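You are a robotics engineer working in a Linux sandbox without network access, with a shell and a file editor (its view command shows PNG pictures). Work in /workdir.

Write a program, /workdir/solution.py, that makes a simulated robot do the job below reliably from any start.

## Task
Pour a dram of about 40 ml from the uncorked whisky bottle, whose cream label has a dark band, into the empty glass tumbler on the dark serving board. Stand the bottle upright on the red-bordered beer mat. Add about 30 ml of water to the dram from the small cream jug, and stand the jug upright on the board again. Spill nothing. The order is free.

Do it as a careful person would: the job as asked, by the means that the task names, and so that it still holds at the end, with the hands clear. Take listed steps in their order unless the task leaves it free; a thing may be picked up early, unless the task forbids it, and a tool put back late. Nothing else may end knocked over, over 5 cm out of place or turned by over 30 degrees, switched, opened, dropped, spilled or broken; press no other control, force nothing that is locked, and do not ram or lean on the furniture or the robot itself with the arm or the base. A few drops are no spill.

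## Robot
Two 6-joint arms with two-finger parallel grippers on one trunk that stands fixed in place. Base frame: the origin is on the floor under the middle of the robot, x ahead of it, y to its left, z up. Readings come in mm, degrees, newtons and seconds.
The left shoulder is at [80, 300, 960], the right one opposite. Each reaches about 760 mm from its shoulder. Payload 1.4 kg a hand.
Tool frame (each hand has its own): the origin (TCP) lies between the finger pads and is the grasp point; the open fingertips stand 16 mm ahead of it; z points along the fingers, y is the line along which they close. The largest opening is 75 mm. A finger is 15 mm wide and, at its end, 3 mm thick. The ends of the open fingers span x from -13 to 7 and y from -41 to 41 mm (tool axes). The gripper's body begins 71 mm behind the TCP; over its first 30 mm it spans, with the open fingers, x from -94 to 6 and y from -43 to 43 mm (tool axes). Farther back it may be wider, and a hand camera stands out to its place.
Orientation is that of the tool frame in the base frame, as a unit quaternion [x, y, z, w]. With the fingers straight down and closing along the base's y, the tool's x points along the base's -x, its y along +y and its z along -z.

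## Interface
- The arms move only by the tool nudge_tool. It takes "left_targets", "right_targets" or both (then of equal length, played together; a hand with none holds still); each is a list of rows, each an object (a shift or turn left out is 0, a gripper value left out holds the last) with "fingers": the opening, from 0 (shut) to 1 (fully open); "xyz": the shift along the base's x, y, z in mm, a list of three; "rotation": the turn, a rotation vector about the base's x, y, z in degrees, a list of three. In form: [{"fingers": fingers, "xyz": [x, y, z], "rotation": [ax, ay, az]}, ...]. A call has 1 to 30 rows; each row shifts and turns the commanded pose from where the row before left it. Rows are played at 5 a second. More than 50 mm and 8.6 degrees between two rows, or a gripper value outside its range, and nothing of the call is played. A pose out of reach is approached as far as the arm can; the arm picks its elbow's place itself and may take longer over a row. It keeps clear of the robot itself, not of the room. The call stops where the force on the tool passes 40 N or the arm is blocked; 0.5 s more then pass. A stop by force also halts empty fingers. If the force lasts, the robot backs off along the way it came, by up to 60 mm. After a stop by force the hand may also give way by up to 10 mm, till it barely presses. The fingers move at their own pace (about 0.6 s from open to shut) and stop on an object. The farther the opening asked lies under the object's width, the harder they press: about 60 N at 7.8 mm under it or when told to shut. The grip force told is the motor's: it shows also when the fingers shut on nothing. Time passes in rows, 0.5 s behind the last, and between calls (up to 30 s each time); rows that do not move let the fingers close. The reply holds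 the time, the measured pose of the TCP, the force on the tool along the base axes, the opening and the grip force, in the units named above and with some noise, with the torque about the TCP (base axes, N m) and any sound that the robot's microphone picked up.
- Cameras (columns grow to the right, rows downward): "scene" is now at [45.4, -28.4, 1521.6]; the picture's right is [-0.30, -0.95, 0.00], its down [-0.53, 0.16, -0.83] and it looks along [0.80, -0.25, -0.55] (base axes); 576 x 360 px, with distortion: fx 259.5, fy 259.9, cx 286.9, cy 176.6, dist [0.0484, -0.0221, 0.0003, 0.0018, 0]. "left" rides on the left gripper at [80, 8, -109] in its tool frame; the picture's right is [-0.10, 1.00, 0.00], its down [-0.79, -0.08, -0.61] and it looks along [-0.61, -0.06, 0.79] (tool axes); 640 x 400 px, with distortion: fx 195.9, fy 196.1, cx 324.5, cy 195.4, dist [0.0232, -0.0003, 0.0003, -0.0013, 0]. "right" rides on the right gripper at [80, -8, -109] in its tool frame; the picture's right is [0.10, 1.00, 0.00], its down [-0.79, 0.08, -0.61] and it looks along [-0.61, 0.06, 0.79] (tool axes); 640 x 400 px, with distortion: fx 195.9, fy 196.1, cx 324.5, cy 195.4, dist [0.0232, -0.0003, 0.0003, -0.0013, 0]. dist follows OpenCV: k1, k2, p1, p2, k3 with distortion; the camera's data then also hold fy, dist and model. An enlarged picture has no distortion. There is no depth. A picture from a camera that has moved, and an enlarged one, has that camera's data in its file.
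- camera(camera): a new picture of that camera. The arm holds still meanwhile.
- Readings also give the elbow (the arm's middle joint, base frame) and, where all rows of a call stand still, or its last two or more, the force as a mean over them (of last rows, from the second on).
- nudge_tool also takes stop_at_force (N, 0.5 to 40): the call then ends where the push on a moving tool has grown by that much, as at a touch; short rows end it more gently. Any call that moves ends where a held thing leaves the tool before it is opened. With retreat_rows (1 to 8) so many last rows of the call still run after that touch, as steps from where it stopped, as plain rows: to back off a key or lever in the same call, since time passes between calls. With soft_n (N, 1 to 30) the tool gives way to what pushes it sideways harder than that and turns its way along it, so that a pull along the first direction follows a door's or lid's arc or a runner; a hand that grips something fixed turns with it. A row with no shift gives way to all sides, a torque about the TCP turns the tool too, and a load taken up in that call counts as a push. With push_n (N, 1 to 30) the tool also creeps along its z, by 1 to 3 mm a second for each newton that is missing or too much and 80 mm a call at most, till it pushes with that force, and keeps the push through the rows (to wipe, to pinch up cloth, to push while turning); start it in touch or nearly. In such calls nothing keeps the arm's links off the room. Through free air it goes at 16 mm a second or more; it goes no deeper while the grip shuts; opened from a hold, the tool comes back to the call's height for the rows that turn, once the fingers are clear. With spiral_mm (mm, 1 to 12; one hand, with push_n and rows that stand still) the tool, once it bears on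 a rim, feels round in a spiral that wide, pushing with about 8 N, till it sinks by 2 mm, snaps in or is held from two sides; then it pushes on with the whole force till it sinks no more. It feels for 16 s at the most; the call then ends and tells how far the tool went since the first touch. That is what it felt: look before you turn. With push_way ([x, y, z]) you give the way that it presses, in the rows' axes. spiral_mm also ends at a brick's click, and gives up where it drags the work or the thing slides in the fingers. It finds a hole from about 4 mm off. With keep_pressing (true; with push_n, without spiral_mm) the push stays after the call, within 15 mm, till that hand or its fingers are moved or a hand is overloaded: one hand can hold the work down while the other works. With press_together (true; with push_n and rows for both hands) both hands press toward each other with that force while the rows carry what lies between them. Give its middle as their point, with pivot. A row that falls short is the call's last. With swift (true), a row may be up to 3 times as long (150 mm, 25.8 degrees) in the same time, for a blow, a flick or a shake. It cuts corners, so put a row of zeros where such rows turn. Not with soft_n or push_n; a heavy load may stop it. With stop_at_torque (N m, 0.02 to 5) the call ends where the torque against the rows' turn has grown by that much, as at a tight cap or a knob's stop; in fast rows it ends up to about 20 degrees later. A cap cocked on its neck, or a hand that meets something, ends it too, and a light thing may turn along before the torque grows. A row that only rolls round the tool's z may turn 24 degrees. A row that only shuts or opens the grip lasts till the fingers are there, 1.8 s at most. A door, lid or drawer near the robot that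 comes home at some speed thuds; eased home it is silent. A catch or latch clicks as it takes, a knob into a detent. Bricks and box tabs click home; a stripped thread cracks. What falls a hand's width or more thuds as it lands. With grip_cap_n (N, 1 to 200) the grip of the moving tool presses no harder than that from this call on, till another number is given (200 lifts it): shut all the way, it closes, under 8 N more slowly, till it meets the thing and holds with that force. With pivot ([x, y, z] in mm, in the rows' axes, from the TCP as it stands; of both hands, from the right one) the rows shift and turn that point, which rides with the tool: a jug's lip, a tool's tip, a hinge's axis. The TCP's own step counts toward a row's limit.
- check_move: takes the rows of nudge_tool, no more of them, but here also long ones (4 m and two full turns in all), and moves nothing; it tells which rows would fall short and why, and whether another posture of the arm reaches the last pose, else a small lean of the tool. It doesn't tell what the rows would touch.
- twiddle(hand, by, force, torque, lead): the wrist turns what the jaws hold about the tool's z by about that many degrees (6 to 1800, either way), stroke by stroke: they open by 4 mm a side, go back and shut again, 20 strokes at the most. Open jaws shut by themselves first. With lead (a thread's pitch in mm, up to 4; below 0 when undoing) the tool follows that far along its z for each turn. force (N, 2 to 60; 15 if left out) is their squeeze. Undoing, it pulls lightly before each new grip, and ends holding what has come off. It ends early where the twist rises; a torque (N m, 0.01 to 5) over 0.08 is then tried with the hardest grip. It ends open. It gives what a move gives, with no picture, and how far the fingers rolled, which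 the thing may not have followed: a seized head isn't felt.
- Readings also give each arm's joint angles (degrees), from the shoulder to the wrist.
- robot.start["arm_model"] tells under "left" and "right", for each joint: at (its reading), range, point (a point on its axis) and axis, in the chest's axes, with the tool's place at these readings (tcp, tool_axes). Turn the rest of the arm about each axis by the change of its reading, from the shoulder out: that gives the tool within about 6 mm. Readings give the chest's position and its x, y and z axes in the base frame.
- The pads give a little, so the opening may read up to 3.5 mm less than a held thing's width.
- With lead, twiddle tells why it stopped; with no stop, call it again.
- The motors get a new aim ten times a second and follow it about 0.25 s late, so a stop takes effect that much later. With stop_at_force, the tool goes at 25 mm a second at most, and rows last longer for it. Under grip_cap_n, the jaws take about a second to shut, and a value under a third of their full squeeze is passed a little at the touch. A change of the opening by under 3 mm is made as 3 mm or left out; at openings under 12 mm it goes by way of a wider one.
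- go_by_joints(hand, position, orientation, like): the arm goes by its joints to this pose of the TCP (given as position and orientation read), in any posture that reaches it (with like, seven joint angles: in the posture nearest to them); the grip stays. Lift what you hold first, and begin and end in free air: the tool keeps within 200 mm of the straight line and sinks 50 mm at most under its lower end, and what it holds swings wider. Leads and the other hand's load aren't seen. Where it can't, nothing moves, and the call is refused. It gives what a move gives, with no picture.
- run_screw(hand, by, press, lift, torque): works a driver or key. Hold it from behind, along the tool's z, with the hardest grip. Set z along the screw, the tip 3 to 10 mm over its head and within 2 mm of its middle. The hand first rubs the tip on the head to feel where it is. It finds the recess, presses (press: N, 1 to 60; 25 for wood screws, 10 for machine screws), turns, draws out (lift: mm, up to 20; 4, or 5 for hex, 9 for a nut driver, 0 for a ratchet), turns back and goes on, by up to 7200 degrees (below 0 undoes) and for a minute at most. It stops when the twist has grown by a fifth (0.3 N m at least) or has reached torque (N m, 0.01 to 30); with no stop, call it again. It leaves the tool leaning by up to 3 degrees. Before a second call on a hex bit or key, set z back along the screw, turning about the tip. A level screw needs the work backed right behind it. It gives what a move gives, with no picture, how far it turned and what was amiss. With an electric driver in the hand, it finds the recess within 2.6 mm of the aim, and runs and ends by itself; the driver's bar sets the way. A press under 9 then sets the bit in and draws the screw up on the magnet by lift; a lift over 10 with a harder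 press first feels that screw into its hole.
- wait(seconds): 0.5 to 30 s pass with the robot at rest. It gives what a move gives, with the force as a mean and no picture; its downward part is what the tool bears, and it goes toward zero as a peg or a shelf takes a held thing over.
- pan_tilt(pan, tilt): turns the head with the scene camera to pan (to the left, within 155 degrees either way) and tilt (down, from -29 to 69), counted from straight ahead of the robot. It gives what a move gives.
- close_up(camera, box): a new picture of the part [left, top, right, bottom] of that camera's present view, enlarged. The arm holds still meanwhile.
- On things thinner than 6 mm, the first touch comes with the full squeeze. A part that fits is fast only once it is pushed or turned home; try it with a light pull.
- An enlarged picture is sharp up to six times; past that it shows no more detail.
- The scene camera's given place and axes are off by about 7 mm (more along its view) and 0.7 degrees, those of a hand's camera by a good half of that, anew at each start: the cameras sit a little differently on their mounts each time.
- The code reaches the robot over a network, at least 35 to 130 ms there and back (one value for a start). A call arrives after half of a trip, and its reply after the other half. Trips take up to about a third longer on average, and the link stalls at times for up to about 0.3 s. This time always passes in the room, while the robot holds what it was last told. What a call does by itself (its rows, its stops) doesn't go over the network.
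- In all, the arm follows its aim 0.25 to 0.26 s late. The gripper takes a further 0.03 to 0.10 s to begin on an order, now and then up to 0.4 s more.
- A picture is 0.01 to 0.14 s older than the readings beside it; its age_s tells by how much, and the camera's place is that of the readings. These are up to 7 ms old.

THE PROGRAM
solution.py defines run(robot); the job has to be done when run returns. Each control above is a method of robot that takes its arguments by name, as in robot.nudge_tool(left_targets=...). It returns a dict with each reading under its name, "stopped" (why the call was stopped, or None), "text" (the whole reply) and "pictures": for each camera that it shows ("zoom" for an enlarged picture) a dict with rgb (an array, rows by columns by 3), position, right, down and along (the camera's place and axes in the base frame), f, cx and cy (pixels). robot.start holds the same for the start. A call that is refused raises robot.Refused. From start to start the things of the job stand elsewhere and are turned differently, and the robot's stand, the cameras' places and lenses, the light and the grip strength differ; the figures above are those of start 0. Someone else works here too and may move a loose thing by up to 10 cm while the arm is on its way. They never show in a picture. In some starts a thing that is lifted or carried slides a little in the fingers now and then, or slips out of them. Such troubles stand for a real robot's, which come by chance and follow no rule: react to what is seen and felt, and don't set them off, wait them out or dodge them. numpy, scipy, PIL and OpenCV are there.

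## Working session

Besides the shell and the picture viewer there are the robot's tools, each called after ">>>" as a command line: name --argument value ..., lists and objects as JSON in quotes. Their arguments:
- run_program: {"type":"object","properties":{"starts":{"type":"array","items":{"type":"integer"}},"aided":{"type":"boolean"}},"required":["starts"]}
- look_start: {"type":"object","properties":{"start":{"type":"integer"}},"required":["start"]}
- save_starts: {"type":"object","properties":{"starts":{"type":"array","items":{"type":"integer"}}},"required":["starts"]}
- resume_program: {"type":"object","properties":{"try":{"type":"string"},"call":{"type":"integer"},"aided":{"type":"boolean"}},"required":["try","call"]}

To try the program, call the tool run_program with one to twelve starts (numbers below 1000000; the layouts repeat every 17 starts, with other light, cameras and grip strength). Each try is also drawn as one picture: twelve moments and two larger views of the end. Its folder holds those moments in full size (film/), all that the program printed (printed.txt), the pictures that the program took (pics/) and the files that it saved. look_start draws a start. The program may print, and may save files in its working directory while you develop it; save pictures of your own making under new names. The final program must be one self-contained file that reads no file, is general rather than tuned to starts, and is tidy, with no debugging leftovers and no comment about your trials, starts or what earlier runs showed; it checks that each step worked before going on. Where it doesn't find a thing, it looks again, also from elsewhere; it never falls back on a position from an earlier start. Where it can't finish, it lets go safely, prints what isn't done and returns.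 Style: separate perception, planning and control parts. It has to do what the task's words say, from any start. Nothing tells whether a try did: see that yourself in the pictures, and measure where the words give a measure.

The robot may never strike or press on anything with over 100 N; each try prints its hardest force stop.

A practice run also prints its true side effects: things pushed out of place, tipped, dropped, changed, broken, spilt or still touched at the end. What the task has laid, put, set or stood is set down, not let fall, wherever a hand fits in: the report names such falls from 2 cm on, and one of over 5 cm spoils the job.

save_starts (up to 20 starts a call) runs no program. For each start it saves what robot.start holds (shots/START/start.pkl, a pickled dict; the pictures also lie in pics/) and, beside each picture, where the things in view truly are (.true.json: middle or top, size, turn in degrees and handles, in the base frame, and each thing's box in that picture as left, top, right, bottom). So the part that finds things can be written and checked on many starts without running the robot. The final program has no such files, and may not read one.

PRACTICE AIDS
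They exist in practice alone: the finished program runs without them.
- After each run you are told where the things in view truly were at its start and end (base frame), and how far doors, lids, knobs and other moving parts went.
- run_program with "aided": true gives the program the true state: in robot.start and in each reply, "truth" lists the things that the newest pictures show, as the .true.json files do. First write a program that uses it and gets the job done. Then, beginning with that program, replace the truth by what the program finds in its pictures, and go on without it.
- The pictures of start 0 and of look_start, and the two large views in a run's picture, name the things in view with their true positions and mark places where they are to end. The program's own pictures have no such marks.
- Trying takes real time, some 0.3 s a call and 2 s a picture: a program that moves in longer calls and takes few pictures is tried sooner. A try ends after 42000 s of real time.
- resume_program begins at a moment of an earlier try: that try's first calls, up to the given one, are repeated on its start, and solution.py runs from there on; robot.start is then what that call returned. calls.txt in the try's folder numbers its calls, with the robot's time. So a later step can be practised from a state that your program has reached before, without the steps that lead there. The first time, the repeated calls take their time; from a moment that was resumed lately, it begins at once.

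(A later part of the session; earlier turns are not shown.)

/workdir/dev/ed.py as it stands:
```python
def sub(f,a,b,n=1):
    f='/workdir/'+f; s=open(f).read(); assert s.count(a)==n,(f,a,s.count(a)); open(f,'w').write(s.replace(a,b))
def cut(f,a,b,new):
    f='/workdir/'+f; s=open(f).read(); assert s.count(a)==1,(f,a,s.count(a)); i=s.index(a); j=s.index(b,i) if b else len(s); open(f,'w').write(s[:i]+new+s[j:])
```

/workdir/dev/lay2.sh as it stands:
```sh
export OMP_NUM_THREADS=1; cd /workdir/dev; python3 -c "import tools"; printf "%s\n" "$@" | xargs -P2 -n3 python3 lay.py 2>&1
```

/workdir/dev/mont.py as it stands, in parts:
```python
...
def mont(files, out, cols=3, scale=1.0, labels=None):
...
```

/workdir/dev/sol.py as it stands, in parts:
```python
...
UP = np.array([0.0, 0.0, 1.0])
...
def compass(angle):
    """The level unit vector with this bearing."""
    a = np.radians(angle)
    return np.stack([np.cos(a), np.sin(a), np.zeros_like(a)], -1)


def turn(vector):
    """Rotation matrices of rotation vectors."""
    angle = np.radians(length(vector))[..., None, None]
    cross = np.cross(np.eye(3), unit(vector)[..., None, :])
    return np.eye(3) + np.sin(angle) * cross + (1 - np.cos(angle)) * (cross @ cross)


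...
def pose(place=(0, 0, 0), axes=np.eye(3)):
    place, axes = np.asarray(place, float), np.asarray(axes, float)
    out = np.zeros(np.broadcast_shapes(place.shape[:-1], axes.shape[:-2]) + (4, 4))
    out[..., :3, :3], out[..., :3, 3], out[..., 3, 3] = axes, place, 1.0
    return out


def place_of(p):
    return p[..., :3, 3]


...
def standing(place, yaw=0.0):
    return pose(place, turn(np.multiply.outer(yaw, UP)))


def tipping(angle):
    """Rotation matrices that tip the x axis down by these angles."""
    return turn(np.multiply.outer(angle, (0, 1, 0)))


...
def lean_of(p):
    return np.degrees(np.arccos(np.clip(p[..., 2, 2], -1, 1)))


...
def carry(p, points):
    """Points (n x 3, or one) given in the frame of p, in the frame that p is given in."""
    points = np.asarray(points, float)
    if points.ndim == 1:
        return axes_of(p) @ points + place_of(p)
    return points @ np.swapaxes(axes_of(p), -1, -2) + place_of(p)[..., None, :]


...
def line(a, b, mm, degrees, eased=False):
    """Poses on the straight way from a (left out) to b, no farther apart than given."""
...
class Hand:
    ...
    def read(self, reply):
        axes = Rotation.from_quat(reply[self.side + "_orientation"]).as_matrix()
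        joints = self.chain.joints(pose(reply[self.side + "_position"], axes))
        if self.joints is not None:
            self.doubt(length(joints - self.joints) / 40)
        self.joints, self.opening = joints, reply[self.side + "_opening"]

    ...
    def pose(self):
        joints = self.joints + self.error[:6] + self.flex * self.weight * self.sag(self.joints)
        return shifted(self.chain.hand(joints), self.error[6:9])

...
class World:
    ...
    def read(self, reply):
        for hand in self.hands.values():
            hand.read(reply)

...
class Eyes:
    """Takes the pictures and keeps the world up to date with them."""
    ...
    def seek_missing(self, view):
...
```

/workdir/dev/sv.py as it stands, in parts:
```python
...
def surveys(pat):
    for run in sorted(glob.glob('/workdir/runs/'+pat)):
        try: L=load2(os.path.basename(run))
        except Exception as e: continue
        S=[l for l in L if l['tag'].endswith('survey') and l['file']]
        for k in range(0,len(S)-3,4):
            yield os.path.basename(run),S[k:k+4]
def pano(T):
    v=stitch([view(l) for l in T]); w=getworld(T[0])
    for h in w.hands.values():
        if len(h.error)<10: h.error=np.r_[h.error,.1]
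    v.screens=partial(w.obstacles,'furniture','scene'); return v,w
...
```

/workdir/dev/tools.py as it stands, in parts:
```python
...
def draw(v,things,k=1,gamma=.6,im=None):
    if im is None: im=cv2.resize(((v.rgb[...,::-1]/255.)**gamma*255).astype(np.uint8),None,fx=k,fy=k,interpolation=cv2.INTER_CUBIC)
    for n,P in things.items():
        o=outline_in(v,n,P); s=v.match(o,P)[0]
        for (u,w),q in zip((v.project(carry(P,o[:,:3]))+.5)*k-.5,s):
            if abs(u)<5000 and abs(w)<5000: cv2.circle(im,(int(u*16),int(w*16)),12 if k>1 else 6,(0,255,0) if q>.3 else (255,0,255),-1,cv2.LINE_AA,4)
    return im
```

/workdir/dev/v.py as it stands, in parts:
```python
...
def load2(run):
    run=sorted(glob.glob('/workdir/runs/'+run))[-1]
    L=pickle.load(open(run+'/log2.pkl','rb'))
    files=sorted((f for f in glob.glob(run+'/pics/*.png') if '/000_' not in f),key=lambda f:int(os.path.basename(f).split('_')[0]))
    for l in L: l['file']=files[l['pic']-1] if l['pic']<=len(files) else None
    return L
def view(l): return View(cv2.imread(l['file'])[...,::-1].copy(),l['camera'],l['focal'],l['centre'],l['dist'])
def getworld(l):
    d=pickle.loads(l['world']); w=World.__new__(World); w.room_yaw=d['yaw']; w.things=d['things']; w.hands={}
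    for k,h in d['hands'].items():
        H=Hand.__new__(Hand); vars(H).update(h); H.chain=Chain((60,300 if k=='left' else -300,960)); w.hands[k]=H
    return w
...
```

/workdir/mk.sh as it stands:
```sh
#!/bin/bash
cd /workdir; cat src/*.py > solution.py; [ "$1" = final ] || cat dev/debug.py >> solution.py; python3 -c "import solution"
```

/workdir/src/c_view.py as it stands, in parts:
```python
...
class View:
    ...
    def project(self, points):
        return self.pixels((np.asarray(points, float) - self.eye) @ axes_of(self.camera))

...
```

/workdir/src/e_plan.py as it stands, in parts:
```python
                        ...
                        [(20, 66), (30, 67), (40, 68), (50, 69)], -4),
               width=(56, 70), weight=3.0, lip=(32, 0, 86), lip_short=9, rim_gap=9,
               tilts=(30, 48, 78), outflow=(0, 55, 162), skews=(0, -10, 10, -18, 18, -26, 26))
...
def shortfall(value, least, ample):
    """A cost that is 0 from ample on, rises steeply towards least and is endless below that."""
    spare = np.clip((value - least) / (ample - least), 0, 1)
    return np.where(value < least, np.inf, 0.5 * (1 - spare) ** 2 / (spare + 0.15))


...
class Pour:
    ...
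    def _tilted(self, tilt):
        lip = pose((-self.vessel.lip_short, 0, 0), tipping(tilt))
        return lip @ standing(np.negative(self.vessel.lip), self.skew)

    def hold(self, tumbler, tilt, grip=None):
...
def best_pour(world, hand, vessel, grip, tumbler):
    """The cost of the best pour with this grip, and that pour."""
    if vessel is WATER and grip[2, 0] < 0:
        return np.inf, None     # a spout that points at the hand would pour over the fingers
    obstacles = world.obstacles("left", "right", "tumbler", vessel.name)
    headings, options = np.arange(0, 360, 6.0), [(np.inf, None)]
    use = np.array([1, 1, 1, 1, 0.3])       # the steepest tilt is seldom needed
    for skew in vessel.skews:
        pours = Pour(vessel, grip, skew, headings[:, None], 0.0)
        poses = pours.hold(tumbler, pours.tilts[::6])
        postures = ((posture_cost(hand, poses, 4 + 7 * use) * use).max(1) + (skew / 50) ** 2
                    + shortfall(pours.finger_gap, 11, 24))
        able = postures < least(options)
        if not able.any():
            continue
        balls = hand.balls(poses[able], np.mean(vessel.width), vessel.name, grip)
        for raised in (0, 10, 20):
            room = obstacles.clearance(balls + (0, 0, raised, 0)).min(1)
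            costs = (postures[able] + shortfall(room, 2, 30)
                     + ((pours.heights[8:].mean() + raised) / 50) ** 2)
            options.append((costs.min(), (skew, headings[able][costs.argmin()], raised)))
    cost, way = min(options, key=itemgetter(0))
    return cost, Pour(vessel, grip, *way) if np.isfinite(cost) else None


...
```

View /workdir/m1.png

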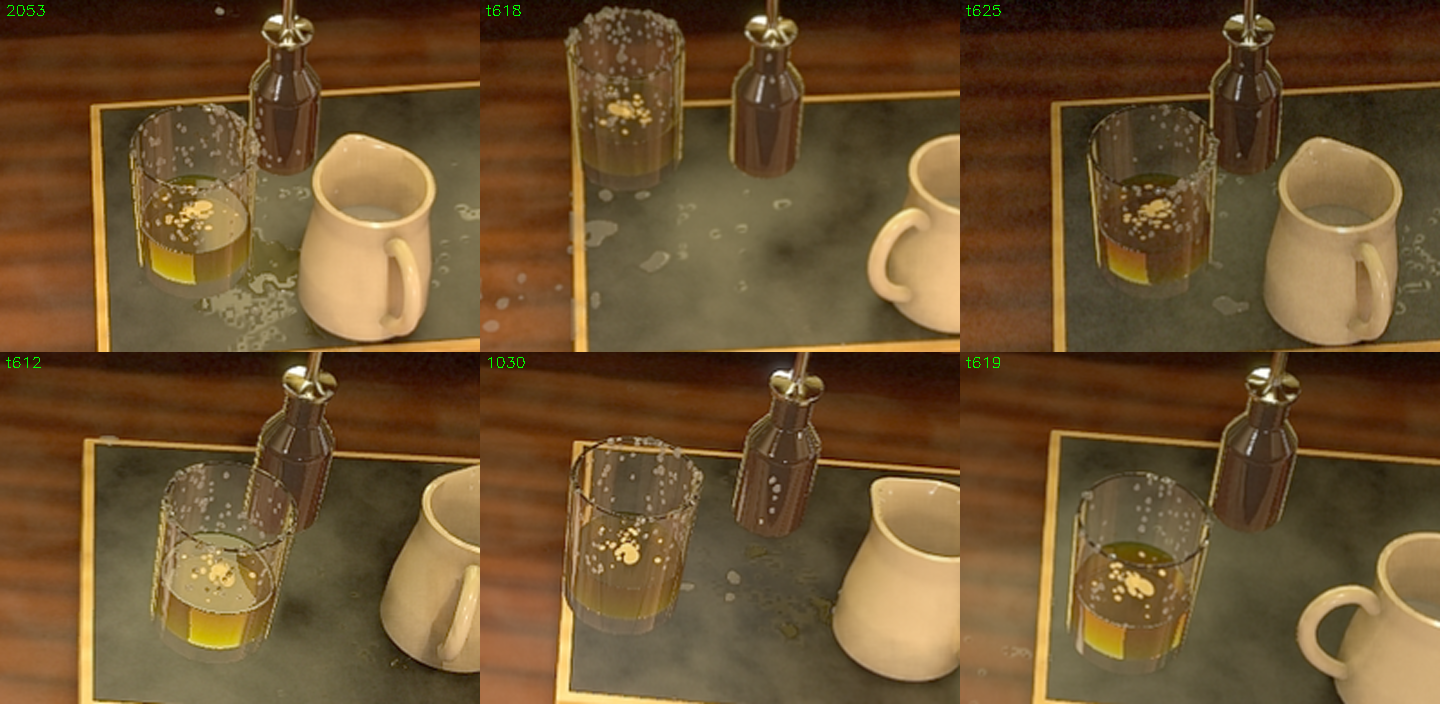

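```bash
cd /workdir/dev; cat > q8.py <<'E'
from v import *
ims=[];labs=[]
for run in sys.argv[1:]:
    L=load2(run)
    R=[l for l in L if l['tag'].endswith('pour/track') and any(h.held=='jug' for h in getworld(l).hands.values())][:3]
    for l in R:
        v=view(l); th={k:l['things'][k] for k in('jug','tumbler')}
        im=draw(v,th,1); lip=carry(th['jug'],np.array([[36.,0,86],[32,0,86]])); t=place_of(th['tumbler'])
        for p,col in((lip[0],(0,0,255)),(t+100*UP,(255,255,0))):
            a,b=v.project(np.array([p,np.r_[p[:2],931+88]])).astype(int); cv2.line(im,a.tolist(),b.tolist(),col,2)
        ims.append(cv2.resize(im,(640,400))); labs.append(f"{run[-4:]} {l['n']} {l['cam']}")
    print(run,'lip-mid',lip[1]-t,'lean',lean_of(th['jug']))
mont(ims,'/workdir/m1.png',3,.85,labs)
E
python3 q8.py 032_start2053 031_start625 031_start618 031_start1030; grep -E "fit (jug|tumbler|gauge)" ../runs/031_start625/trace.txt | awk '$1>250' | cut -c1-150 | tail -22
```

```text
032_start2053 lip-mid [  2.45 -15.9  169.84] lean 31.566336447076345
031_start625 lip-mid [ 10.8  -21.7  160.64] lean 31.83200106825364
031_start618 lip-mid [ 16.03   7.06 171.99] lean 29.638546386202265
031_start1030 lip-mid [  9.06 -16.54 172.1 ] lean 30.608688069046256
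260  327.5 fit jug [ 0.3  0.5  0.2  0.5 -0.  -1.9] score 0.58 [('s', 0, 0.0), ('l', 0.56, 0.68), ('r', 0.62, 0.24)] dt 0.17
260  327.5 fit jug [ 0.2  0.4  0.2  0.5 -0.  -1.9] score 0.58 [('s', 0, 0.0), ('l', 0.56, 0.68), ('r', 0.62, 0.24)] dt 0.10
260  327.5 fit jug [ 0.3  0.2 14.1  0.4  0.  -1.9] score 0.58 [('s', 0, 0.0), ('l', 0.55, 0.68), ('r', 0.63, 0.24)] dt 0.10
264  331.7 fit tumbler [ 0.4 -1.4  0.   0.   0.   0. ] score 0.41 [('r', 0.33, 0.46), ('s', 0.48, 0.51)] dt 0.15
268  334.7 fit tumbler [1.4 0.2 0.  0.  0.  0. ] score 0.37 [('r', 0.2, 0.32), ('s', 0.48, 0.53)] dt 0.13
272  337.6 fit tumbler [-3.6 -5.2  0.   0.   0.   0. ] score 0.64 [('r', 0.64, 0.32), ('s', 0, 0.0)] dt 0.09
277  343.0 fit tumbler [1.4 4.7 0.  0.  0.  0. ] score 0.44 [('r', 0.29, 0.69), ('s', 0.67, 0.47)] dt 0.14
278  343.0 fit gauge [-2.7 -4.8 -1.8  0.   0.   0. ] score 0.39 [('r', 0.39, 0.89)] dt 0.10
278  343.0 fit gauge [-1.  -2.7 -1.2  0.   0.   0. ] score 0.41 [('r', 0.41, 0.86)] dt 0.08
278  343.0 fit gauge [ 0.  -2.5 -0.6  0.   0.   0. ] score 0.42 [('r', 0.42, 0.85)] dt 0.08
278  343.0 fit gauge [ 0.2 -1.8  1.3  0.   0.   0. ] score 0.47 [('r', 0.47, 0.79)] dt 0.08
278  343.0 fit gauge [1.9 2.  1.5 0.  0.  0. ] score 0.47 [('r', 0.47, 0.79)] dt 0.09
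278  343.0 fit gauge [3.1 4.5 2.3 0.  0.  0. ] score 0.48 [('r', 0.48, 0.77)] dt 0.08
294  351.9 fit jug [-0.9 -1.4  1.  -0.8  1.4  2.3] score 0.57 [('s', 0.53, 0.33), ('l', 0.52, 0.67), ('r', 0.63, 0.9)] dt 0.28
294  351.9 fit jug [-0.9 -1.3  1.  -0.7  1.4  2.2] score 0.57 [('s', 0.53, 0.33), ('l', 0.52, 0.67), ('r', 0.63, 0.9)] dt 0.16
294  351.9 fit jug [ 3.3  4.4 13.1 -0.7  1.4  2.1] score 0.57 [('s', 0.54, 0.33), ('l', 0.52, 0.67), ('r', 0.63, 0.9)] dt 0.17
317  372.2 fit jug [-0.3  0.8  0.7  0.1 -0.4  0.7] score 0.52 [('s', 0.53, 0.37), ('l', 0.47, 0.65), ('r', 0.55, 0.92)] dt 0.30
317  372.2 fit jug [-0.4  0.8  0.6  0.2 -0.3  0.7] score 0.52 [('s', 0.52, 0.37), ('l', 0.48, 0.65), ('r', 0.55, 0.92)] dt 0.16
317  372.2 fit jug [ 4.2  8.4 10.7 -0.1  1.3 -0.7] score 0.52 [('s', 0.59, 0.36), ('l', 0.56, 0.67), ('r', 0.46, 0.91)] dt 0.17
336  397.6 fit jug [ 2.4 -0.1 -0.3  0.6 -0.3 -2. ] score 0.54 [('s', -0.13, 0.0), ('l', 0.57, 0.68), ('r', 0.44, 0.16)] dt 0.18
336  397.6 fit jug [ 2.3 -0.1 -0.3  0.5 -0.2 -1.7] score 0.54 [('s', 0, 0.0), ('l', 0.56, 0.69), ('r', 0.44, 0.16)] dt 0.10
336  397.6 fit jug [ 2.4  0.  13.7  0.5 -0.3 -1.8] score 0.53 [('s', 0, 0.0), ('l', 0.56, 0.68), ('r', 0.44, 0.16)] dt 0.11
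```

View /workdir/m1.png

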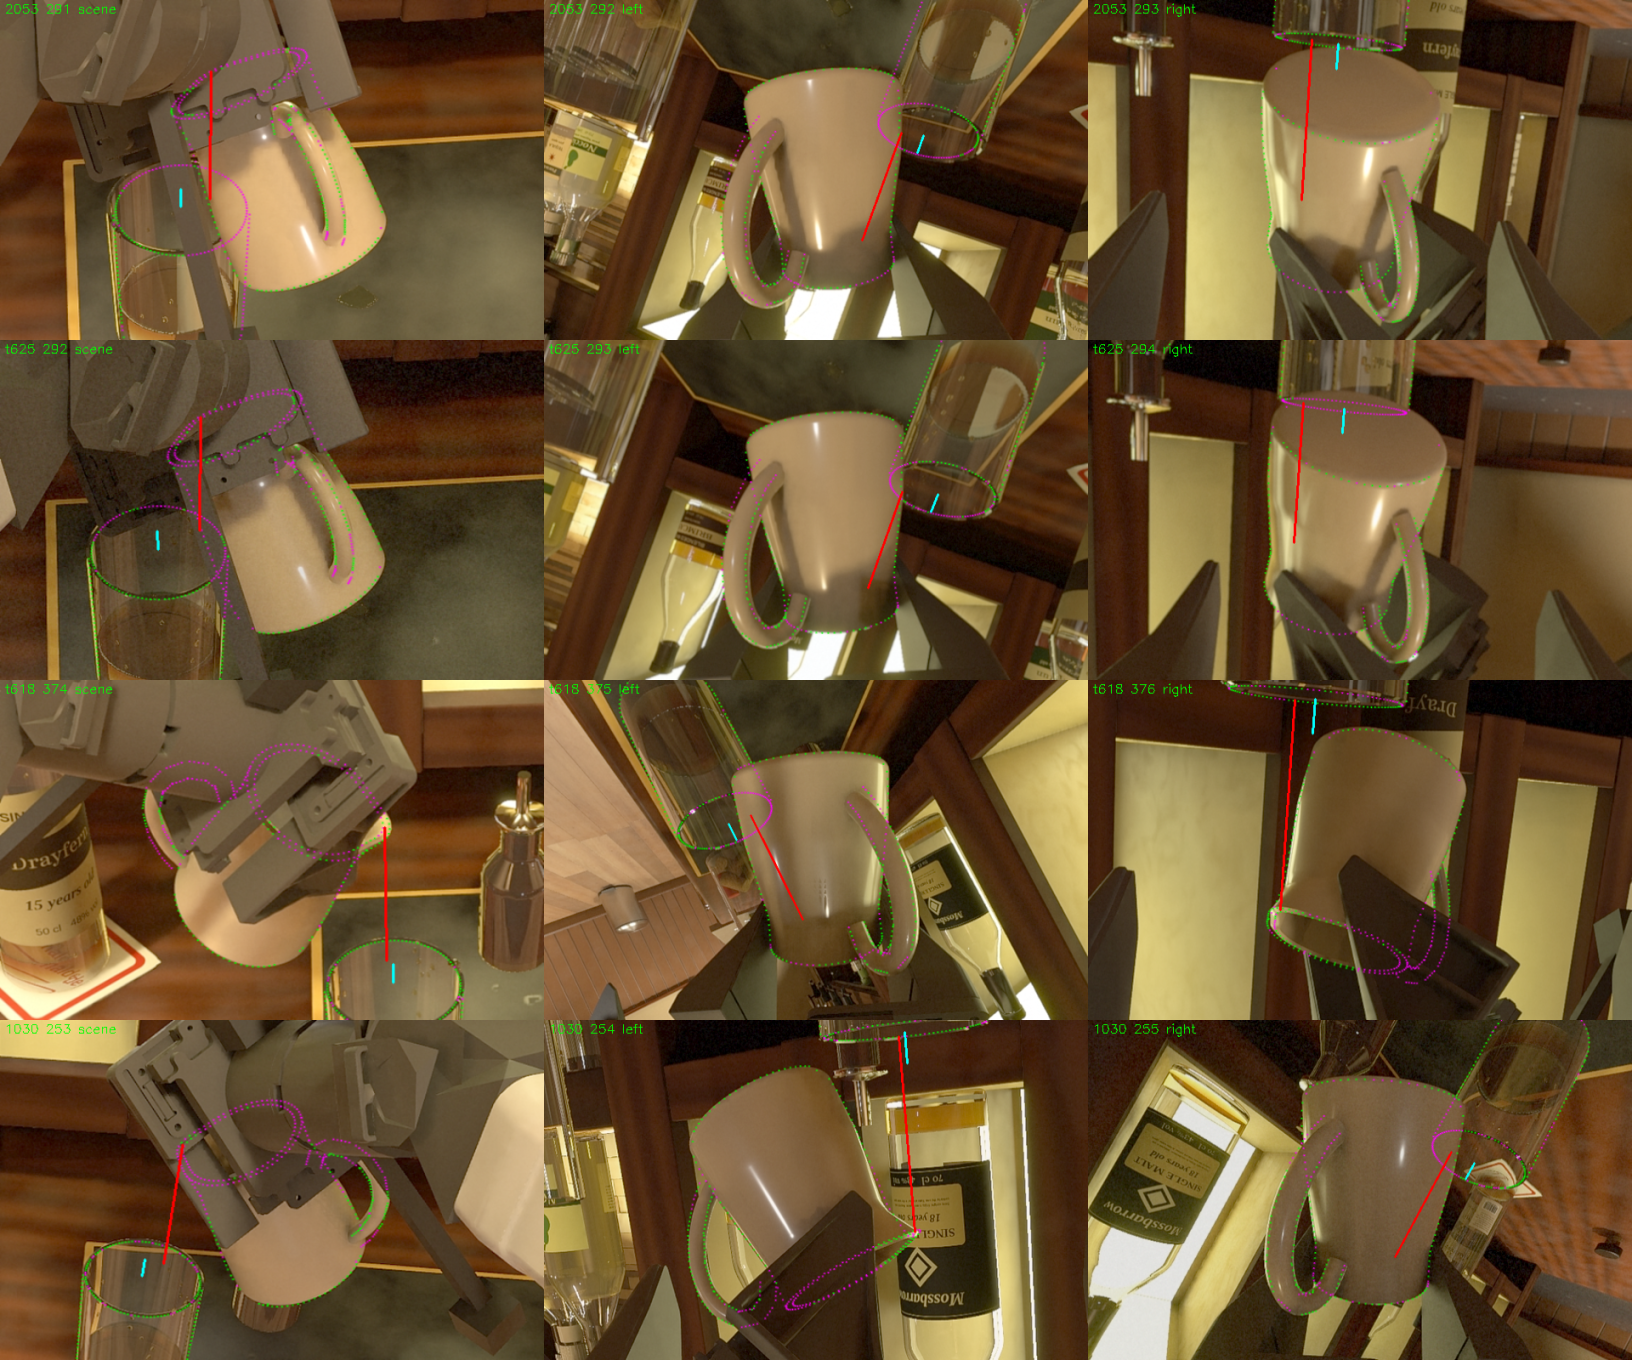

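```bash
cd /workdir/dev; cat > q9.py <<'E'
from sv import *
import re
rows=[]
for pat in sys.argv[1:]:
  for d in sorted(glob.glob('/workdir/runs/'+pat)):
    run=os.path.basename(d); tr=open(d+'/trace.txt').read()
    m=re.findall(r'(\d+) +[\d.]+ pour \((?:np.float64\()?([\d.]+)\)?, (-?\d+)',tr)
    if len(m)<2: continue
    n,head,skew=int(m[-1][0]),float(m[-1][1]),int(m[-1][2])
    T=next((T for _,T in surveys(run) if T[0]['n']>n and not any(h.held for h in getworld(T[0]).hands.values())),None)
    if T is None: continue
    v,w=pano(T); t=place_of(getworld([l for l in load2(run) if l['n']<T[0]['n']][-1]).things['tumbler'])
    k=.36; u,q=np.meshgrid((np.arange(250)-125)*k,(np.arange(250)-125)*k)
    P=t+88*UP+q[...,None]*np.array([-1,0,0])+u[...,None]*np.array([0,-1,0])
    im=cv2.remap(v.rgb,v.project(P).astype(np.float32),None,cv2.INTER_CUBIC); im=np.ascontiguousarray(((im.clip(0,255)[...,::-1]/255.)**.6*255).astype(np.uint8))
    px=lambda p:(int(125-p[1]/k),int(125-p[0]/k))
    low=-9*compass(head); sp=-41*compass(head)+34*compass(head+skew)
    cv2.arrowedLine(im,px(low),px(low+12*compass(head)),(255,255,0),1); cv2.circle(im,px(sp),3,(0,0,255),-1)
    rows.append((abs(skew),im,f'{run[-4:]} {head:.0f} {skew}'))
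rows.sort(key=lambda r:r[0]); mont([r[1] for r in rows],'/workdir/m1.png',7,1,[r[2] for r in rows])
E
python3 q9.py '031_*' '032_start205[346]' '028_*' '026_*'
```

```text
(no output)
```

View /workdir/m1.png

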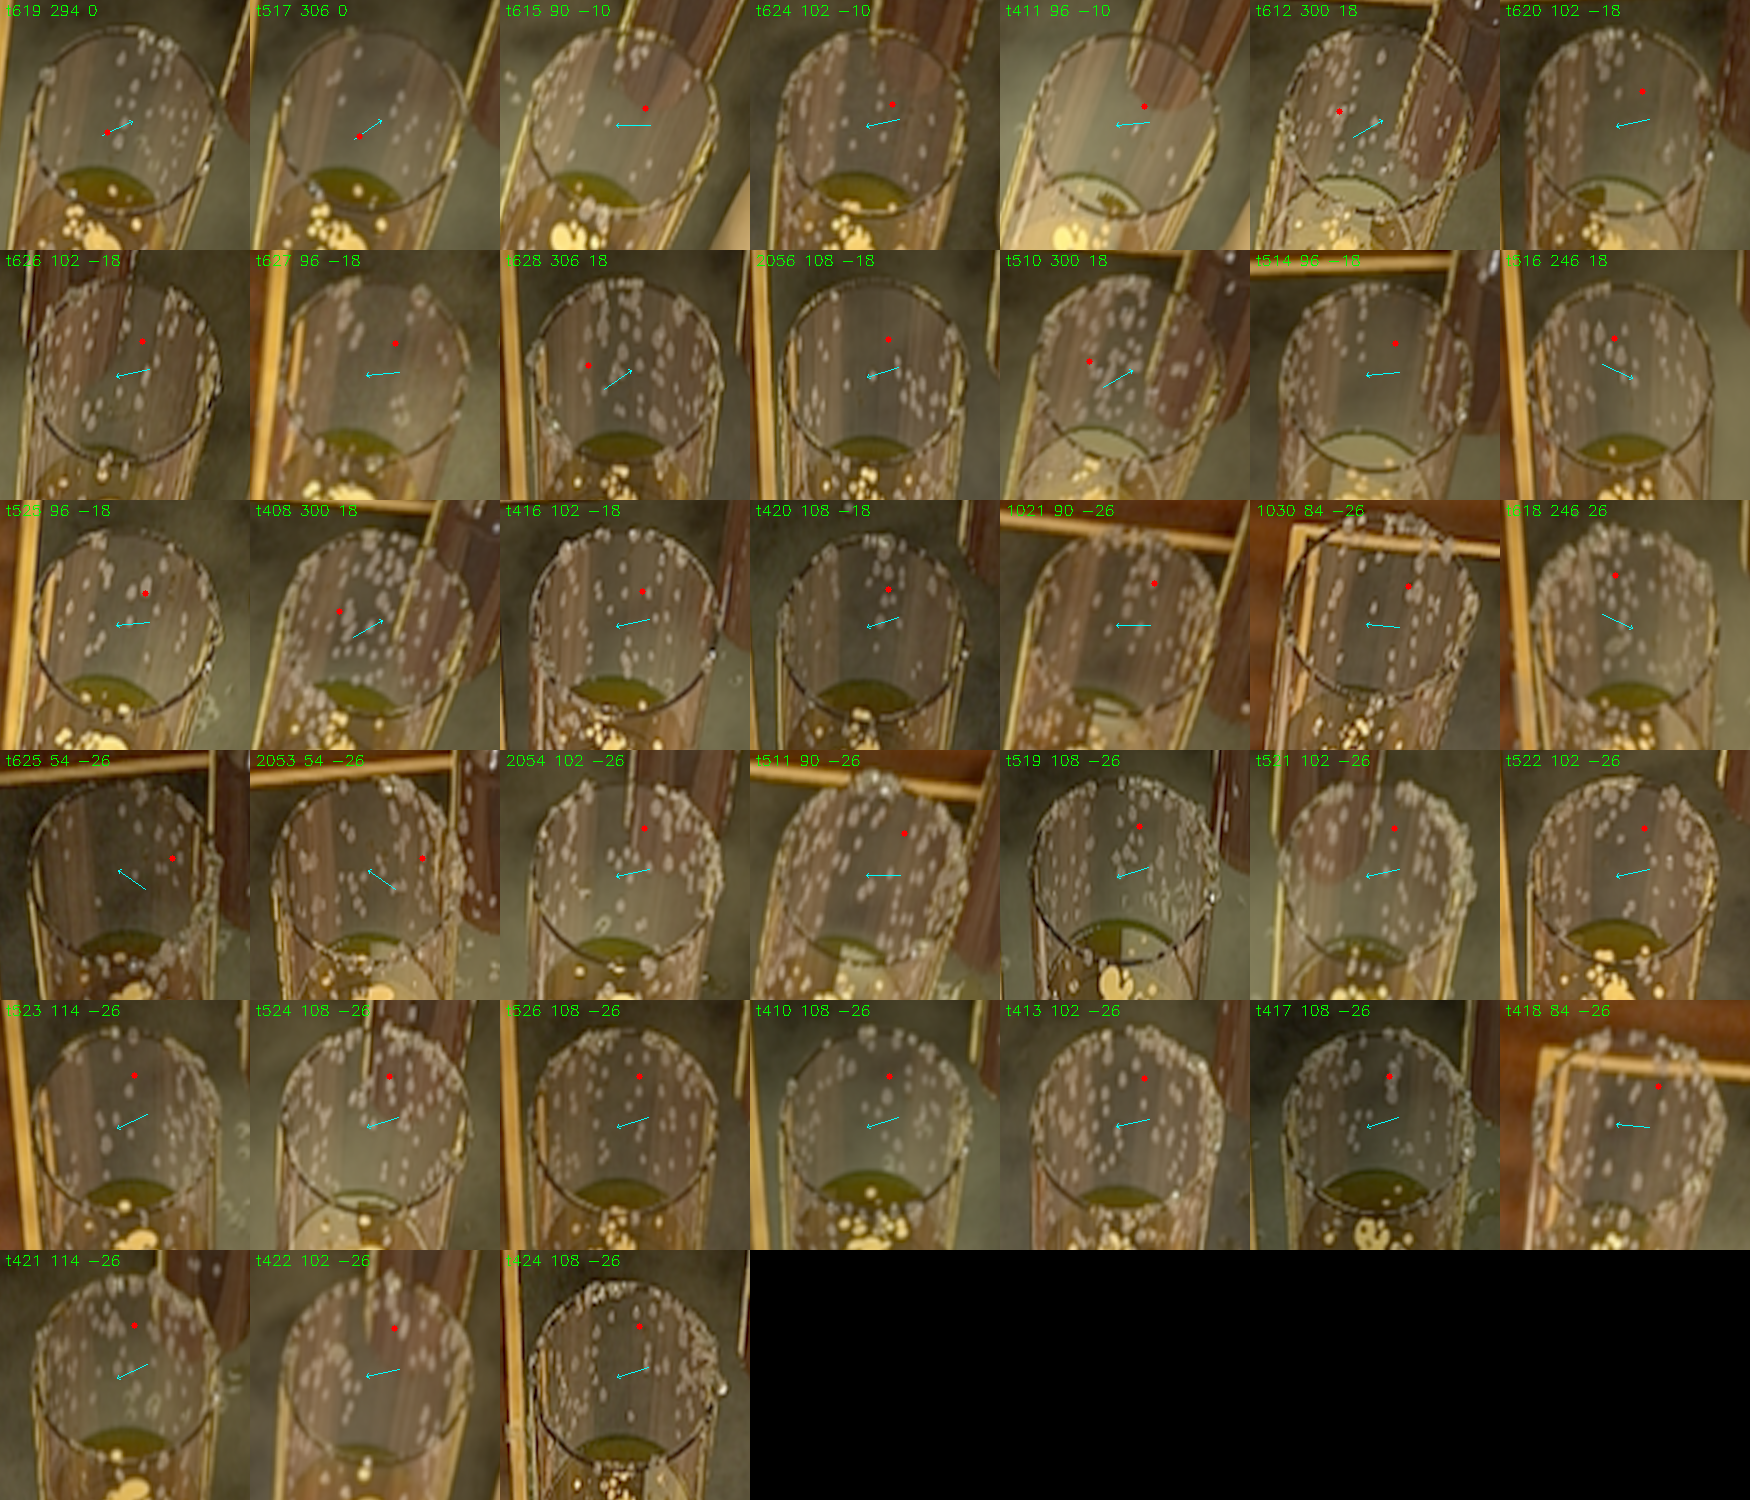

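```bash
cd /workdir; cat dev/lay.py | head -60; time bash dev/lay2.sh 0 1 2 3 4 5 6 7 8 9 10 11 12 13 14 15 16 > /tmp/lay_old.txt; cut -c1-260 /tmp/lay_old.txt
```

```text
from tools import *
T="""675,17/563,-149/685,162/562,-262,68/596,-264,-95
584,121/596,-145/709,111/553,-254,-97/615,-278,-97
628,171/543,-18/505,265/567,-167,-97/616,-151,-84
652,-26/646,-162/703,138/532,-298,-136/588,-301,-97
569,83/555,-79/539,203/543,-207,-129/592,-200,-89
702,117/614,-23/563,214/594,-151,-90/659,-167,-90
528,196/692,26/707,222/587,-137,44/643,-122,-86
505,135/572,8/645,279/538,-122,-86/604,-134,-86
578,39/615,-113/761,103/573,-269,-140/627,-266,-96
690,216/595,20/554,282/607,-116,-83/673,-125,-83
532,109/679,-30/641,142/563,-63,-72/610,-177,-86
526,186/573,15/640,211/550,-95,-85/616,-106,-85
648,144/694,-18/715,293/621,-174,-88/686,-161,-85
616,15/556,-112/631,142/544,-253,-98/601,-264,-94
608,134/570,-17/604,261/653,-189,5/629,-154,-87
600,0/585,-150/640,120/540,-278,85/600,-285,-93
600,110/556,-50/626,235/545,-178,129/608,-185,-86"""
wrap=lambda a:(a+180)%360-180
IDS=[0,1,2,3,4,5,6,9,10,11,12,13,14,15,16,7,8]
def world(i):
    b,t,m,j,B=[[float(x) for x in p.split(',')] for p in T.split('\n')[IDS.index(i%17)].split('/')]
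    R=np.random.default_rng(i); U=R.uniform
    if i>16: B=[U(585,690),U(-305,-100),U(-97,-83)]
    r={'time_s':0,'chest position':[0,0,960]}
    for s,g in(('left',1),('right',-1)):
        P=hand_pose((300,360*g,1080),-20*g,55); r[s+'_position']=place_of(P); r[s+'_orientation']=Rotation.from_matrix(axes_of(P)).as_quat(); r[s+'_opening']=75
    w=World(r); Bd=standing((*B[:2],903),B[2]+90); w.room_yaw=B[2]+90
    for s,g in(('left',1),('right',-1)): w.hands[s].mount=pose((80,8*g,-109),turn(turn_of(np.array([[-.1*g,1,0],[-.79,-.08*g,-.61],[-.61,-.06*g,.79]]).T)))
    w.things=dict(board=Bd,bottle=standing((*b,903)),tumbler=standing((*t,931)),mat=standing((*m,903)),jug=standing(np.r_[j[:2],931]+16*compass(j[2]+180),j[2]+180),jar=standing(carry(Bd,(-50,-127,28))),dasher=standing(carry(Bd,(50,63,28))),cork=standing(carry(Bd,(-49,517,0))))
    while i>16:
        t,j,b,m=[carry(Bd,p) for p in((U(-62,80),U(110,155),28),(U(-70,10),U(-40,35) if U()<.85 else U(35,135),28),(U(-93,58),U(270,336),0),(U(-96,95),U(314,450),0))]
        w.things.update(bottle=standing(b),tumbler=standing(t),mat=standing(m),jug=standing(j,U(40,110) if U()<.6 else U(0,360)))
        if length(b-m)>105 and length(j-place_of(w.things['jar']))>104 and all(w.obstacles('left','right','furniture',n).clearance(moved_balls(w.things[n],vessel_balls(n)))>8 for n in('jug','tumbler')) and t[0]<700 and m[0]<765 and b[0]<705: break
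    if os.environ.get('SH'):
        sh=eval(os.environ['SH']); w.things={k:shifted(v,(*sh,0)) for k,v in w.things.items()}
    return w
def put(h,P): h.joints=h.joints_for(P)
out=[];CUR=[0]
def tr(w,h,P):
    try:
        t0=time.time(); R=[h.pose,*plan_route(w,h.side,P)]
        if h.held and os.environ.get('RT'):
            L=np.vstack([h.pose[None]]+[line(a,b,10,4) for a,b in zip(R,R[1:])]); loc=carry(inverse(w.things['board']),place_of(L@h.grip)); z=loc[:,2]-(0 if h.held=='bottle' else 28)
            cl=w.obstacles('left','right',h.held).clearance(h.balls(L))
            if os.environ.get('V') and h.held=='jug':
                D=line(h.pose,P,10,4); O=w.obstacles('left','right',h.held); print(np.array([place_of(r) for r in R]).round().tolist(),'\n direct',O.clearance(h.balls(D)).round(),'\n chosen',cl.round(),'\n z',z.round(),'\n x',loc[:,0].round())
            open(os.environ['RT'],'a').write(f"{CUR[0]} {h.held} {z.max()-max(z[0],z[-1]):.0f} {loc[:,0].min():.0f} {min(loc[0,0],loc[-1,0])-loc[:,0].min():.0f} {cl.min():.0f} {min(cl[0],cl[-1]):.0f} {len(L)} {time.time()-t0:.1f} {loc[:,1].max()-max(loc[0,1],loc[-1,1]):.0f}\n")
    except Trouble:
        O=w.obstacles(h.side,h.held); L=line(h.pose,P,25,8); print(h.held,place_of(h.pose).round(),h.joints.round(),place_of(P).round(),h.joints_for(P).round(),O.clearance(h.balls(np.array([h.pose,P]))),joint_room(h.joints_for(L)).round(),O.clearance(h.balls(L)).round()); raise
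    put(h,P)
def handle(w,v,t):
        if v is GLASS: w.shift=t
        G=t.grip; g=t.at@inverse(G)
        h=w.hands[t.side]; o=w.hands['left' if t.side=='right' else 'right']; home=w.things[v.name]
        out.append(f"{v.name[0]}{t.side[0]} h{bearing(g[:3,2]):.0f} p{-np.degrees(np.arcsin(g[2,2])):.0f} d{wrap(yaw_of(g@G)-bearing(g[:3,2])):.0f} c{hold_costs(w,h,v.name,t.at[None],G[None])[0,0]:.1f}")
        up=LIFT
        tr(w,h,backed_off(g,85)); put(h,shifted(g,up*UP)); del w.things[v.name]; h.held=v.name; h.grip=G; h.opening=65
        if t.move_to is None:
            c,p=best_pour(w,h,v,G,w.things['tumbler']); cw,W=best_watch(w,h.side,p); cheapest([(cw,W)],"watch"); tr(w,o,W)
3 | b0.2 W0.1 | tr h4 p28 d0 c0.0 MOVE [-113  -27    0] | jr h15 p30 d29 c0.0 pour96/-10+0 g24 c0.32 w132,326 W0.1 | tr h4 p28 d0 c0.0 MOVE [113  27   0] | 28s
4 | b0.2 W0.0 | jr h22 p20 d29 c0.0 pour96/-18+0 g22 c0.42 w138,326 W0.1 | 8s
5 | b0.2 W0.0 | jr h54 p40 d36 c0.4 MOVE [  7   0 -40] | tl h-32 p28 d0 c0.0 MOVE [-23  -4   0] | jr h22 p20 d29 c0.0 pour108/-26+0 g18 c0.73 w138,326 W0.1 | 38s
0 | b0.2 W0.0 | jr h10 p40 d-122 c1.6 MOVE [-18  18 -46] | jr h22 p50 d-180 c0.1 MOVE [  0   0 -58] | jr h22 p40 d122 c0.1 MOVE [  0   0 -72] | jr h29 p50 d43 c0.5 MOVE [  0   0 -43] | jr h7 p20 d22 c0.0 pour90/-18+0 g25 c0.41 w138,326 W0.1 | 125s
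1 | b0.2 W0.0 | jr h40 p50 d43 c0.0 MOVE [  6  -1 -47] | jr h14 p20 d22 c0.0 pour90/-26+0 g21 c0.58 w132,326 W0.1 | 19s
6 | b0.2 W0.1 | jr h15 p20 d-151 c0.0 MOVE [  7  54 -37] | jr h36 p40 d151 c0.0 MOVE [  0   0 -50] | jl h-14 p20 d151 c0.0 MOVE [  0   0 -58] | tl h-32 p14 d0 c0.0 MOVE [-127  -14    0] | jr h50 p20 d29 c0.2 pour114/-26+0 g18 c0.73 w144,326 W0.1 | tl h-32 p14 
2 | b0.2 W0.0 | jr h40 p50 d43 c0.5 MOVE [-11  -6 -40] | jr h22 p20 d22 c0.0 pour108/-26+0 g21 c0.57 w144,326 W0.1 | 25s
7 | b0.2 W0.0 | jr h-59 p30 d-36 c0.4 pour288/18+0 g16 c0.80 w162,378 W0.3 | 36s
8 | b0.2 W0.0 | jr h-22 p20 d-29 c0.1 pour312/18+0 g22 c0.42 w102,326 W0.4 | 16s
9 | b0.2 W0.1 | jr h51 p50 d43 c0.0 MOVE [  9 -32 -51] | tr h32 p28 d0 c0.0 MOVE [-33  -6   0] | jr h22 p20 d22 c0.0 pour108/-26+0 g21 c0.57 w144,326 W0.1 | 52s
10 | b0.2 W0.0 | jr h11 p20 d29 c0.0 pour90/-26+0 g18 c0.89 w144,378 W0.1 | 7s
12 | jr h79 p30 d29 c0.3 MOVE [  26 -131  -65] | b0.2 W0.1 | tl h-36 p14 d0 c0.0 MOVE [-144  -47    0] | jr h14 p30 d29 c0.0 pour108/-18+0 g20 c0.48 w132,326 W0.1 | tl h-36 p14 d0 c0.0 MOVE [144  47   0] | 26s
11 | b0.2 W0.0 | jr h54 p40 d43 c0.3 MOVE [ 10 -32 -47] | tl h-28 p28 d0 c0.0 MOVE [ -5 -27   0] | jr h22 p20 d29 c0.0 pour108/-26+0 g18 c0.85 w138,326 W0.1 | 45s
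13 | b0.2 W0.1 | jr h52 p50 d43 c0.0 MOVE [ 10 -32 -45] | jr h22 p20 d29 c0.0 pour108/-26+0 g18 c1.01 w138,326 W0.1 | 36s
15 | b0.2 W0.0 | jr h39 p50 d43 c0.0 MOVE [ -1   9 -46] | jr h14 p20 d22 c0.0 pour96/-18+0 g25 c0.42 w138,326 W0.1 | 18s
14 | b0.2 W0.1 | jr h49 p40 d43 c0.8 MOVE [  8  -8 -42] | tl h-32 p14 d0 c0.0 MOVE [-85 -45   0] | jr h22 p20 d29 c0.0 pour102/-26+0 g18 c0.73 w132,326 W0.1 | tl h-32 p14 d0 c0.0 MOVE [85 45  0] | 39s
16 | b0.2 W0.0 | jr h-24 p30 d-151 c0.5 MOVE [-66  33  45] | jr h-7 p20 d-122 c0.1 MOVE [ 0  0 36] | jl h-65 p20 d-29 c1.9 pour252/26+0 g18 c0.79 w-150,378 W0.1 | 105s
real	6m37.904s
user	10m52.786s
sys	0m54.017s
```

```bash
cd /workdir/dev; python3 - <<'E'
from ed import *
sub('src/e_plan.py','''        lip = pose((-self.vessel.lip_short, 0, 0), tipping(tilt))
        return lip @ standing(np.negative(self.vessel.lip), self.skew)
''','''        """The vessel's pose; tilted askew, it still runs out close beside its lip."""
        outlet = turn(0.8 * self.skew * UP) @ self.vessel.lip
        return pose((-self.vessel.lip_short, 0, 0), tipping(tilt)) @ standing(-outlet, self.skew)
''')
sub('src/e_plan.py','lip=(32, 0, 86), lip_short=9,','lip=(32, 0, 86), lip_short=8,')
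sub('src/e_plan.py','(skew / 50) ** 2','(skew / 42) ** 2')
E
cd ..; time bash dev/lay2.sh 0 1 2 3 4 5 6 7 8 9 10 11 12 13 14 15 16 > /tmp/lay_new.txt; cut -c1-260 /tmp/lay_new.txt; grep -o MOVE /tmp/lay_old.txt | wc -l;  grep -o MOVE /tmp/lay_new.txt | wc -l
```

```text
3 | b0.2 W0.1 | tr h4 p28 d0 c0.0 MOVE [-113  -27    0] | jr h15 p30 d29 c0.0 pour96/-10+0 g28 c0.36 w132,326 W0.1 | tr h4 p28 d0 c0.0 MOVE [113  27   0] | 27s
4 | b0.2 W0.0 | jr h22 p30 d29 c0.0 pour102/-18+0 g27 c0.54 w144,378 W0.1 | 8s
5 | b0.2 W0.0 | jr h54 p40 d36 c0.4 MOVE [  7   0 -40] | tl h-32 p28 d0 c0.0 MOVE [-16  -4   0] | jr h22 p20 d29 c0.0 pour108/-26+0 g28 c0.71 w150,378 W0.1 | 42s
0 | b0.2 W0.0 | jr h10 p40 d-122 c1.6 MOVE [-18  18 -46] | jr h22 p50 d-180 c0.1 MOVE [  0   0 -58] | jr h22 p40 d122 c0.1 MOVE [  0   0 -72] | jr h29 p40 d43 c0.4 pour102/-18+0 g18 c0.73 w138,378 W0.2 | 127s
1 | b0.2 W0.0 | jr h40 p50 d43 c0.0 MOVE [  6  -1 -40] | jr h14 p20 d29 c0.0 pour90/-18+0 g29 c0.49 w132,326 W0.1 | 20s
2 | b0.2 W0.0 | jr h40 p50 d43 c0.5 MOVE [-11  -6 -33] | jr h22 p20 d29 c0.0 pour108/-18+0 g29 c0.50 w144,326 W0.1 | 26s
6 | b0.2 W0.1 | jr h15 p20 d-151 c0.0 MOVE [  7  54 -37] | jr h36 p40 d151 c0.0 MOVE [  0   0 -50] | jl h-14 p20 d151 c0.0 MOVE [  0   0 -58] | tl h-32 p14 d0 c0.0 MOVE [-127  -14    0] | jr h50 p20 d29 c0.2 pour114/-26+0 g28 c0.71 w138,326 W0.1 | tl h-32 p14 
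9 | b0.2 W0.1 | jr h51 p50 d43 c0.0 MOVE [  7   0 -36] | jr h29 p20 d29 c0.0 pour102/-26+0 g28 c0.82 w150,378 W0.1 | 23s
7 | b0.2 W0.0 | jr h-59 p30 d-36 c0.4 pour288/18+0 g23 c0.50 w150,378 W0.4 | 23s
10 | b0.2 W0.0 | jr h11 p20 d29 c0.0 pour90/-26+0 g28 c0.73 w144,378 W0.1 | 8s
8 | b0.2 W0.0 | jr h-22 p20 d-29 c0.1 pour312/18+0 g29 c0.49 w102,326 W0.3 | 15s
12 | jr h79 p30 d29 c0.3 MOVE [  26 -131  -65] | b0.2 W0.1 | tl h-36 p14 d0 c0.0 MOVE [-144  -47    0] | jr h14 p30 d29 c0.0 pour108/-18+0 g27 c0.50 w132,326 W0.1 | tl h-36 p14 d0 c0.0 MOVE [144  47   0] | 28s
11 | b0.2 W0.0 | jr h54 p40 d43 c0.3 MOVE [ 10 -32 -47] | tl h-28 p28 d0 c0.0 MOVE [ -5 -27   0] | jr h22 p20 d29 c0.0 pour108/-26+0 g28 c0.72 w132,326 W0.1 | 50s
13 | b0.2 W0.1 | jr h52 p50 d43 c0.0 MOVE [ 10 -32 -45] | jr h22 p20 d29 c0.0 pour108/-26+0 g28 c0.73 w150,378 W0.1 | 24s
15 | b0.2 W0.0 | jr h39 p40 d43 c0.2 pour108/-18+0 g18 c0.73 w132,378 W0.1 | 16s
14 | b0.2 W0.1 | jr h49 p40 d43 c0.8 MOVE [  8  -8 -42] | tl h-32 p14 d0 c0.0 MOVE [-85 -45   0] | jr h22 p20 d29 c0.0 pour102/-26+0 g28 c0.72 w126,326 W0.1 | tl h-32 p14 d0 c0.0 MOVE [85 45  0] | 43s
16 | b0.2 W0.0 | jr h-24 p30 d-151 c0.5 MOVE [-66  33  45] | jr h-7 p20 d-122 c0.1 MOVE [ 0  0 36] | jl h-65 p20 d-29 c1.9 pour246/26+0 g28 c0.71 w-150,378 W0.1 | 115s
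29
26
real	6m25.761s
user	10m30.728s
sys	0m54.292s
```

```bash
cd /workdir/dev; python3 - <<'E'
from ed import *
sub('src/e_plan.py','shortfall(pours.finger_gap, 11, 24)','shortfall(pours.finger_gap, 17, 29)')
E
cd ..; bash dev/lay2.sh 7 15 9 0 1 13 | cut -c1-300; ./mk.sh final && python3 dev/names.py | head -1
# replay the new program's perception on the failed run's last surveys
cd dev; python3 - <<'E'
from sv import *
for run,T in surveys('032_start2054'):
    if T[0]['n'] not in (417,423,429): continue
    th=dict(T[0]['things']); v,w=pano(T)
    for ls in ({}, {'tumbler':pose((612,-61.5,931))},{'tumbler':pose((663,-220,931))},{'tumbler':pose((640,-40,931))}):
        e=Eyes.__new__(Eyes); e.world=w; e.last_seen=ls; w.things={'board':th['board']}; e.seek_missing(v); print(place_of(w.things['tumbler']).round(),end=' ')
    print()
E
```

```text
7 | b0.2 W0.0 | jr h-59 p30 d-36 c0.4 pour288/18+0 g23 c0.66 w150,378 W0.4 | 23s
15 | b0.2 W0.0 | jr h39 p50 d43 c0.0 MOVE [ -1   9 -46] | jr h14 p20 d22 c0.0 pour96/-18+0 g32 c0.50 w138,326 W0.1 | 20s
9 | b0.2 W0.1 | jr h51 p50 d43 c0.0 MOVE [  7   0 -36] | jr h29 p20 d29 c0.0 pour102/-26+0 g28 c0.82 w150,378 W0.1 | 21s
0 | b0.2 W0.0 | jr h10 p40 d-122 c1.6 MOVE [-18  18 -46] | jr h22 p50 d-180 c0.1 MOVE [  0   0 -58] | jr h22 p40 d122 c0.1 MOVE [  0   0 -72] | jr h29 p50 d43 c0.5 MOVE [  0   0 -36] | jr h7 p30 d29 c0.0 pour102/-18+0 g27 c0.51 w126,326 W0.1 | 130s
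1 | b0.2 W0.0 | jr h40 p50 d43 c0.0 MOVE [  6  -1 -40] | jr h14 p20 d29 c0.0 pour90/-18+0 g29 c0.49 w132,326 W0.1 | 19s
13 | b0.2 W0.1 | jr h52 p50 d43 c0.0 MOVE [ 10 -32 -45] | jr h22 p20 d29 c0.0 pour108/-26+0 g28 c0.73 w150,378 W0.1 | 24s
unused defs [] long []
[617. -61. 931.] [617. -61. 931.] [617. -61. 931.] [617. -61. 931.] 
[616. -61. 931.] [616. -61. 931.] [616. -61. 931.] [616. -61. 931.] 
[616. -62. 931.] [616. -62. 931.] [616. -62. 931.] [616. -62. 931.] 
```

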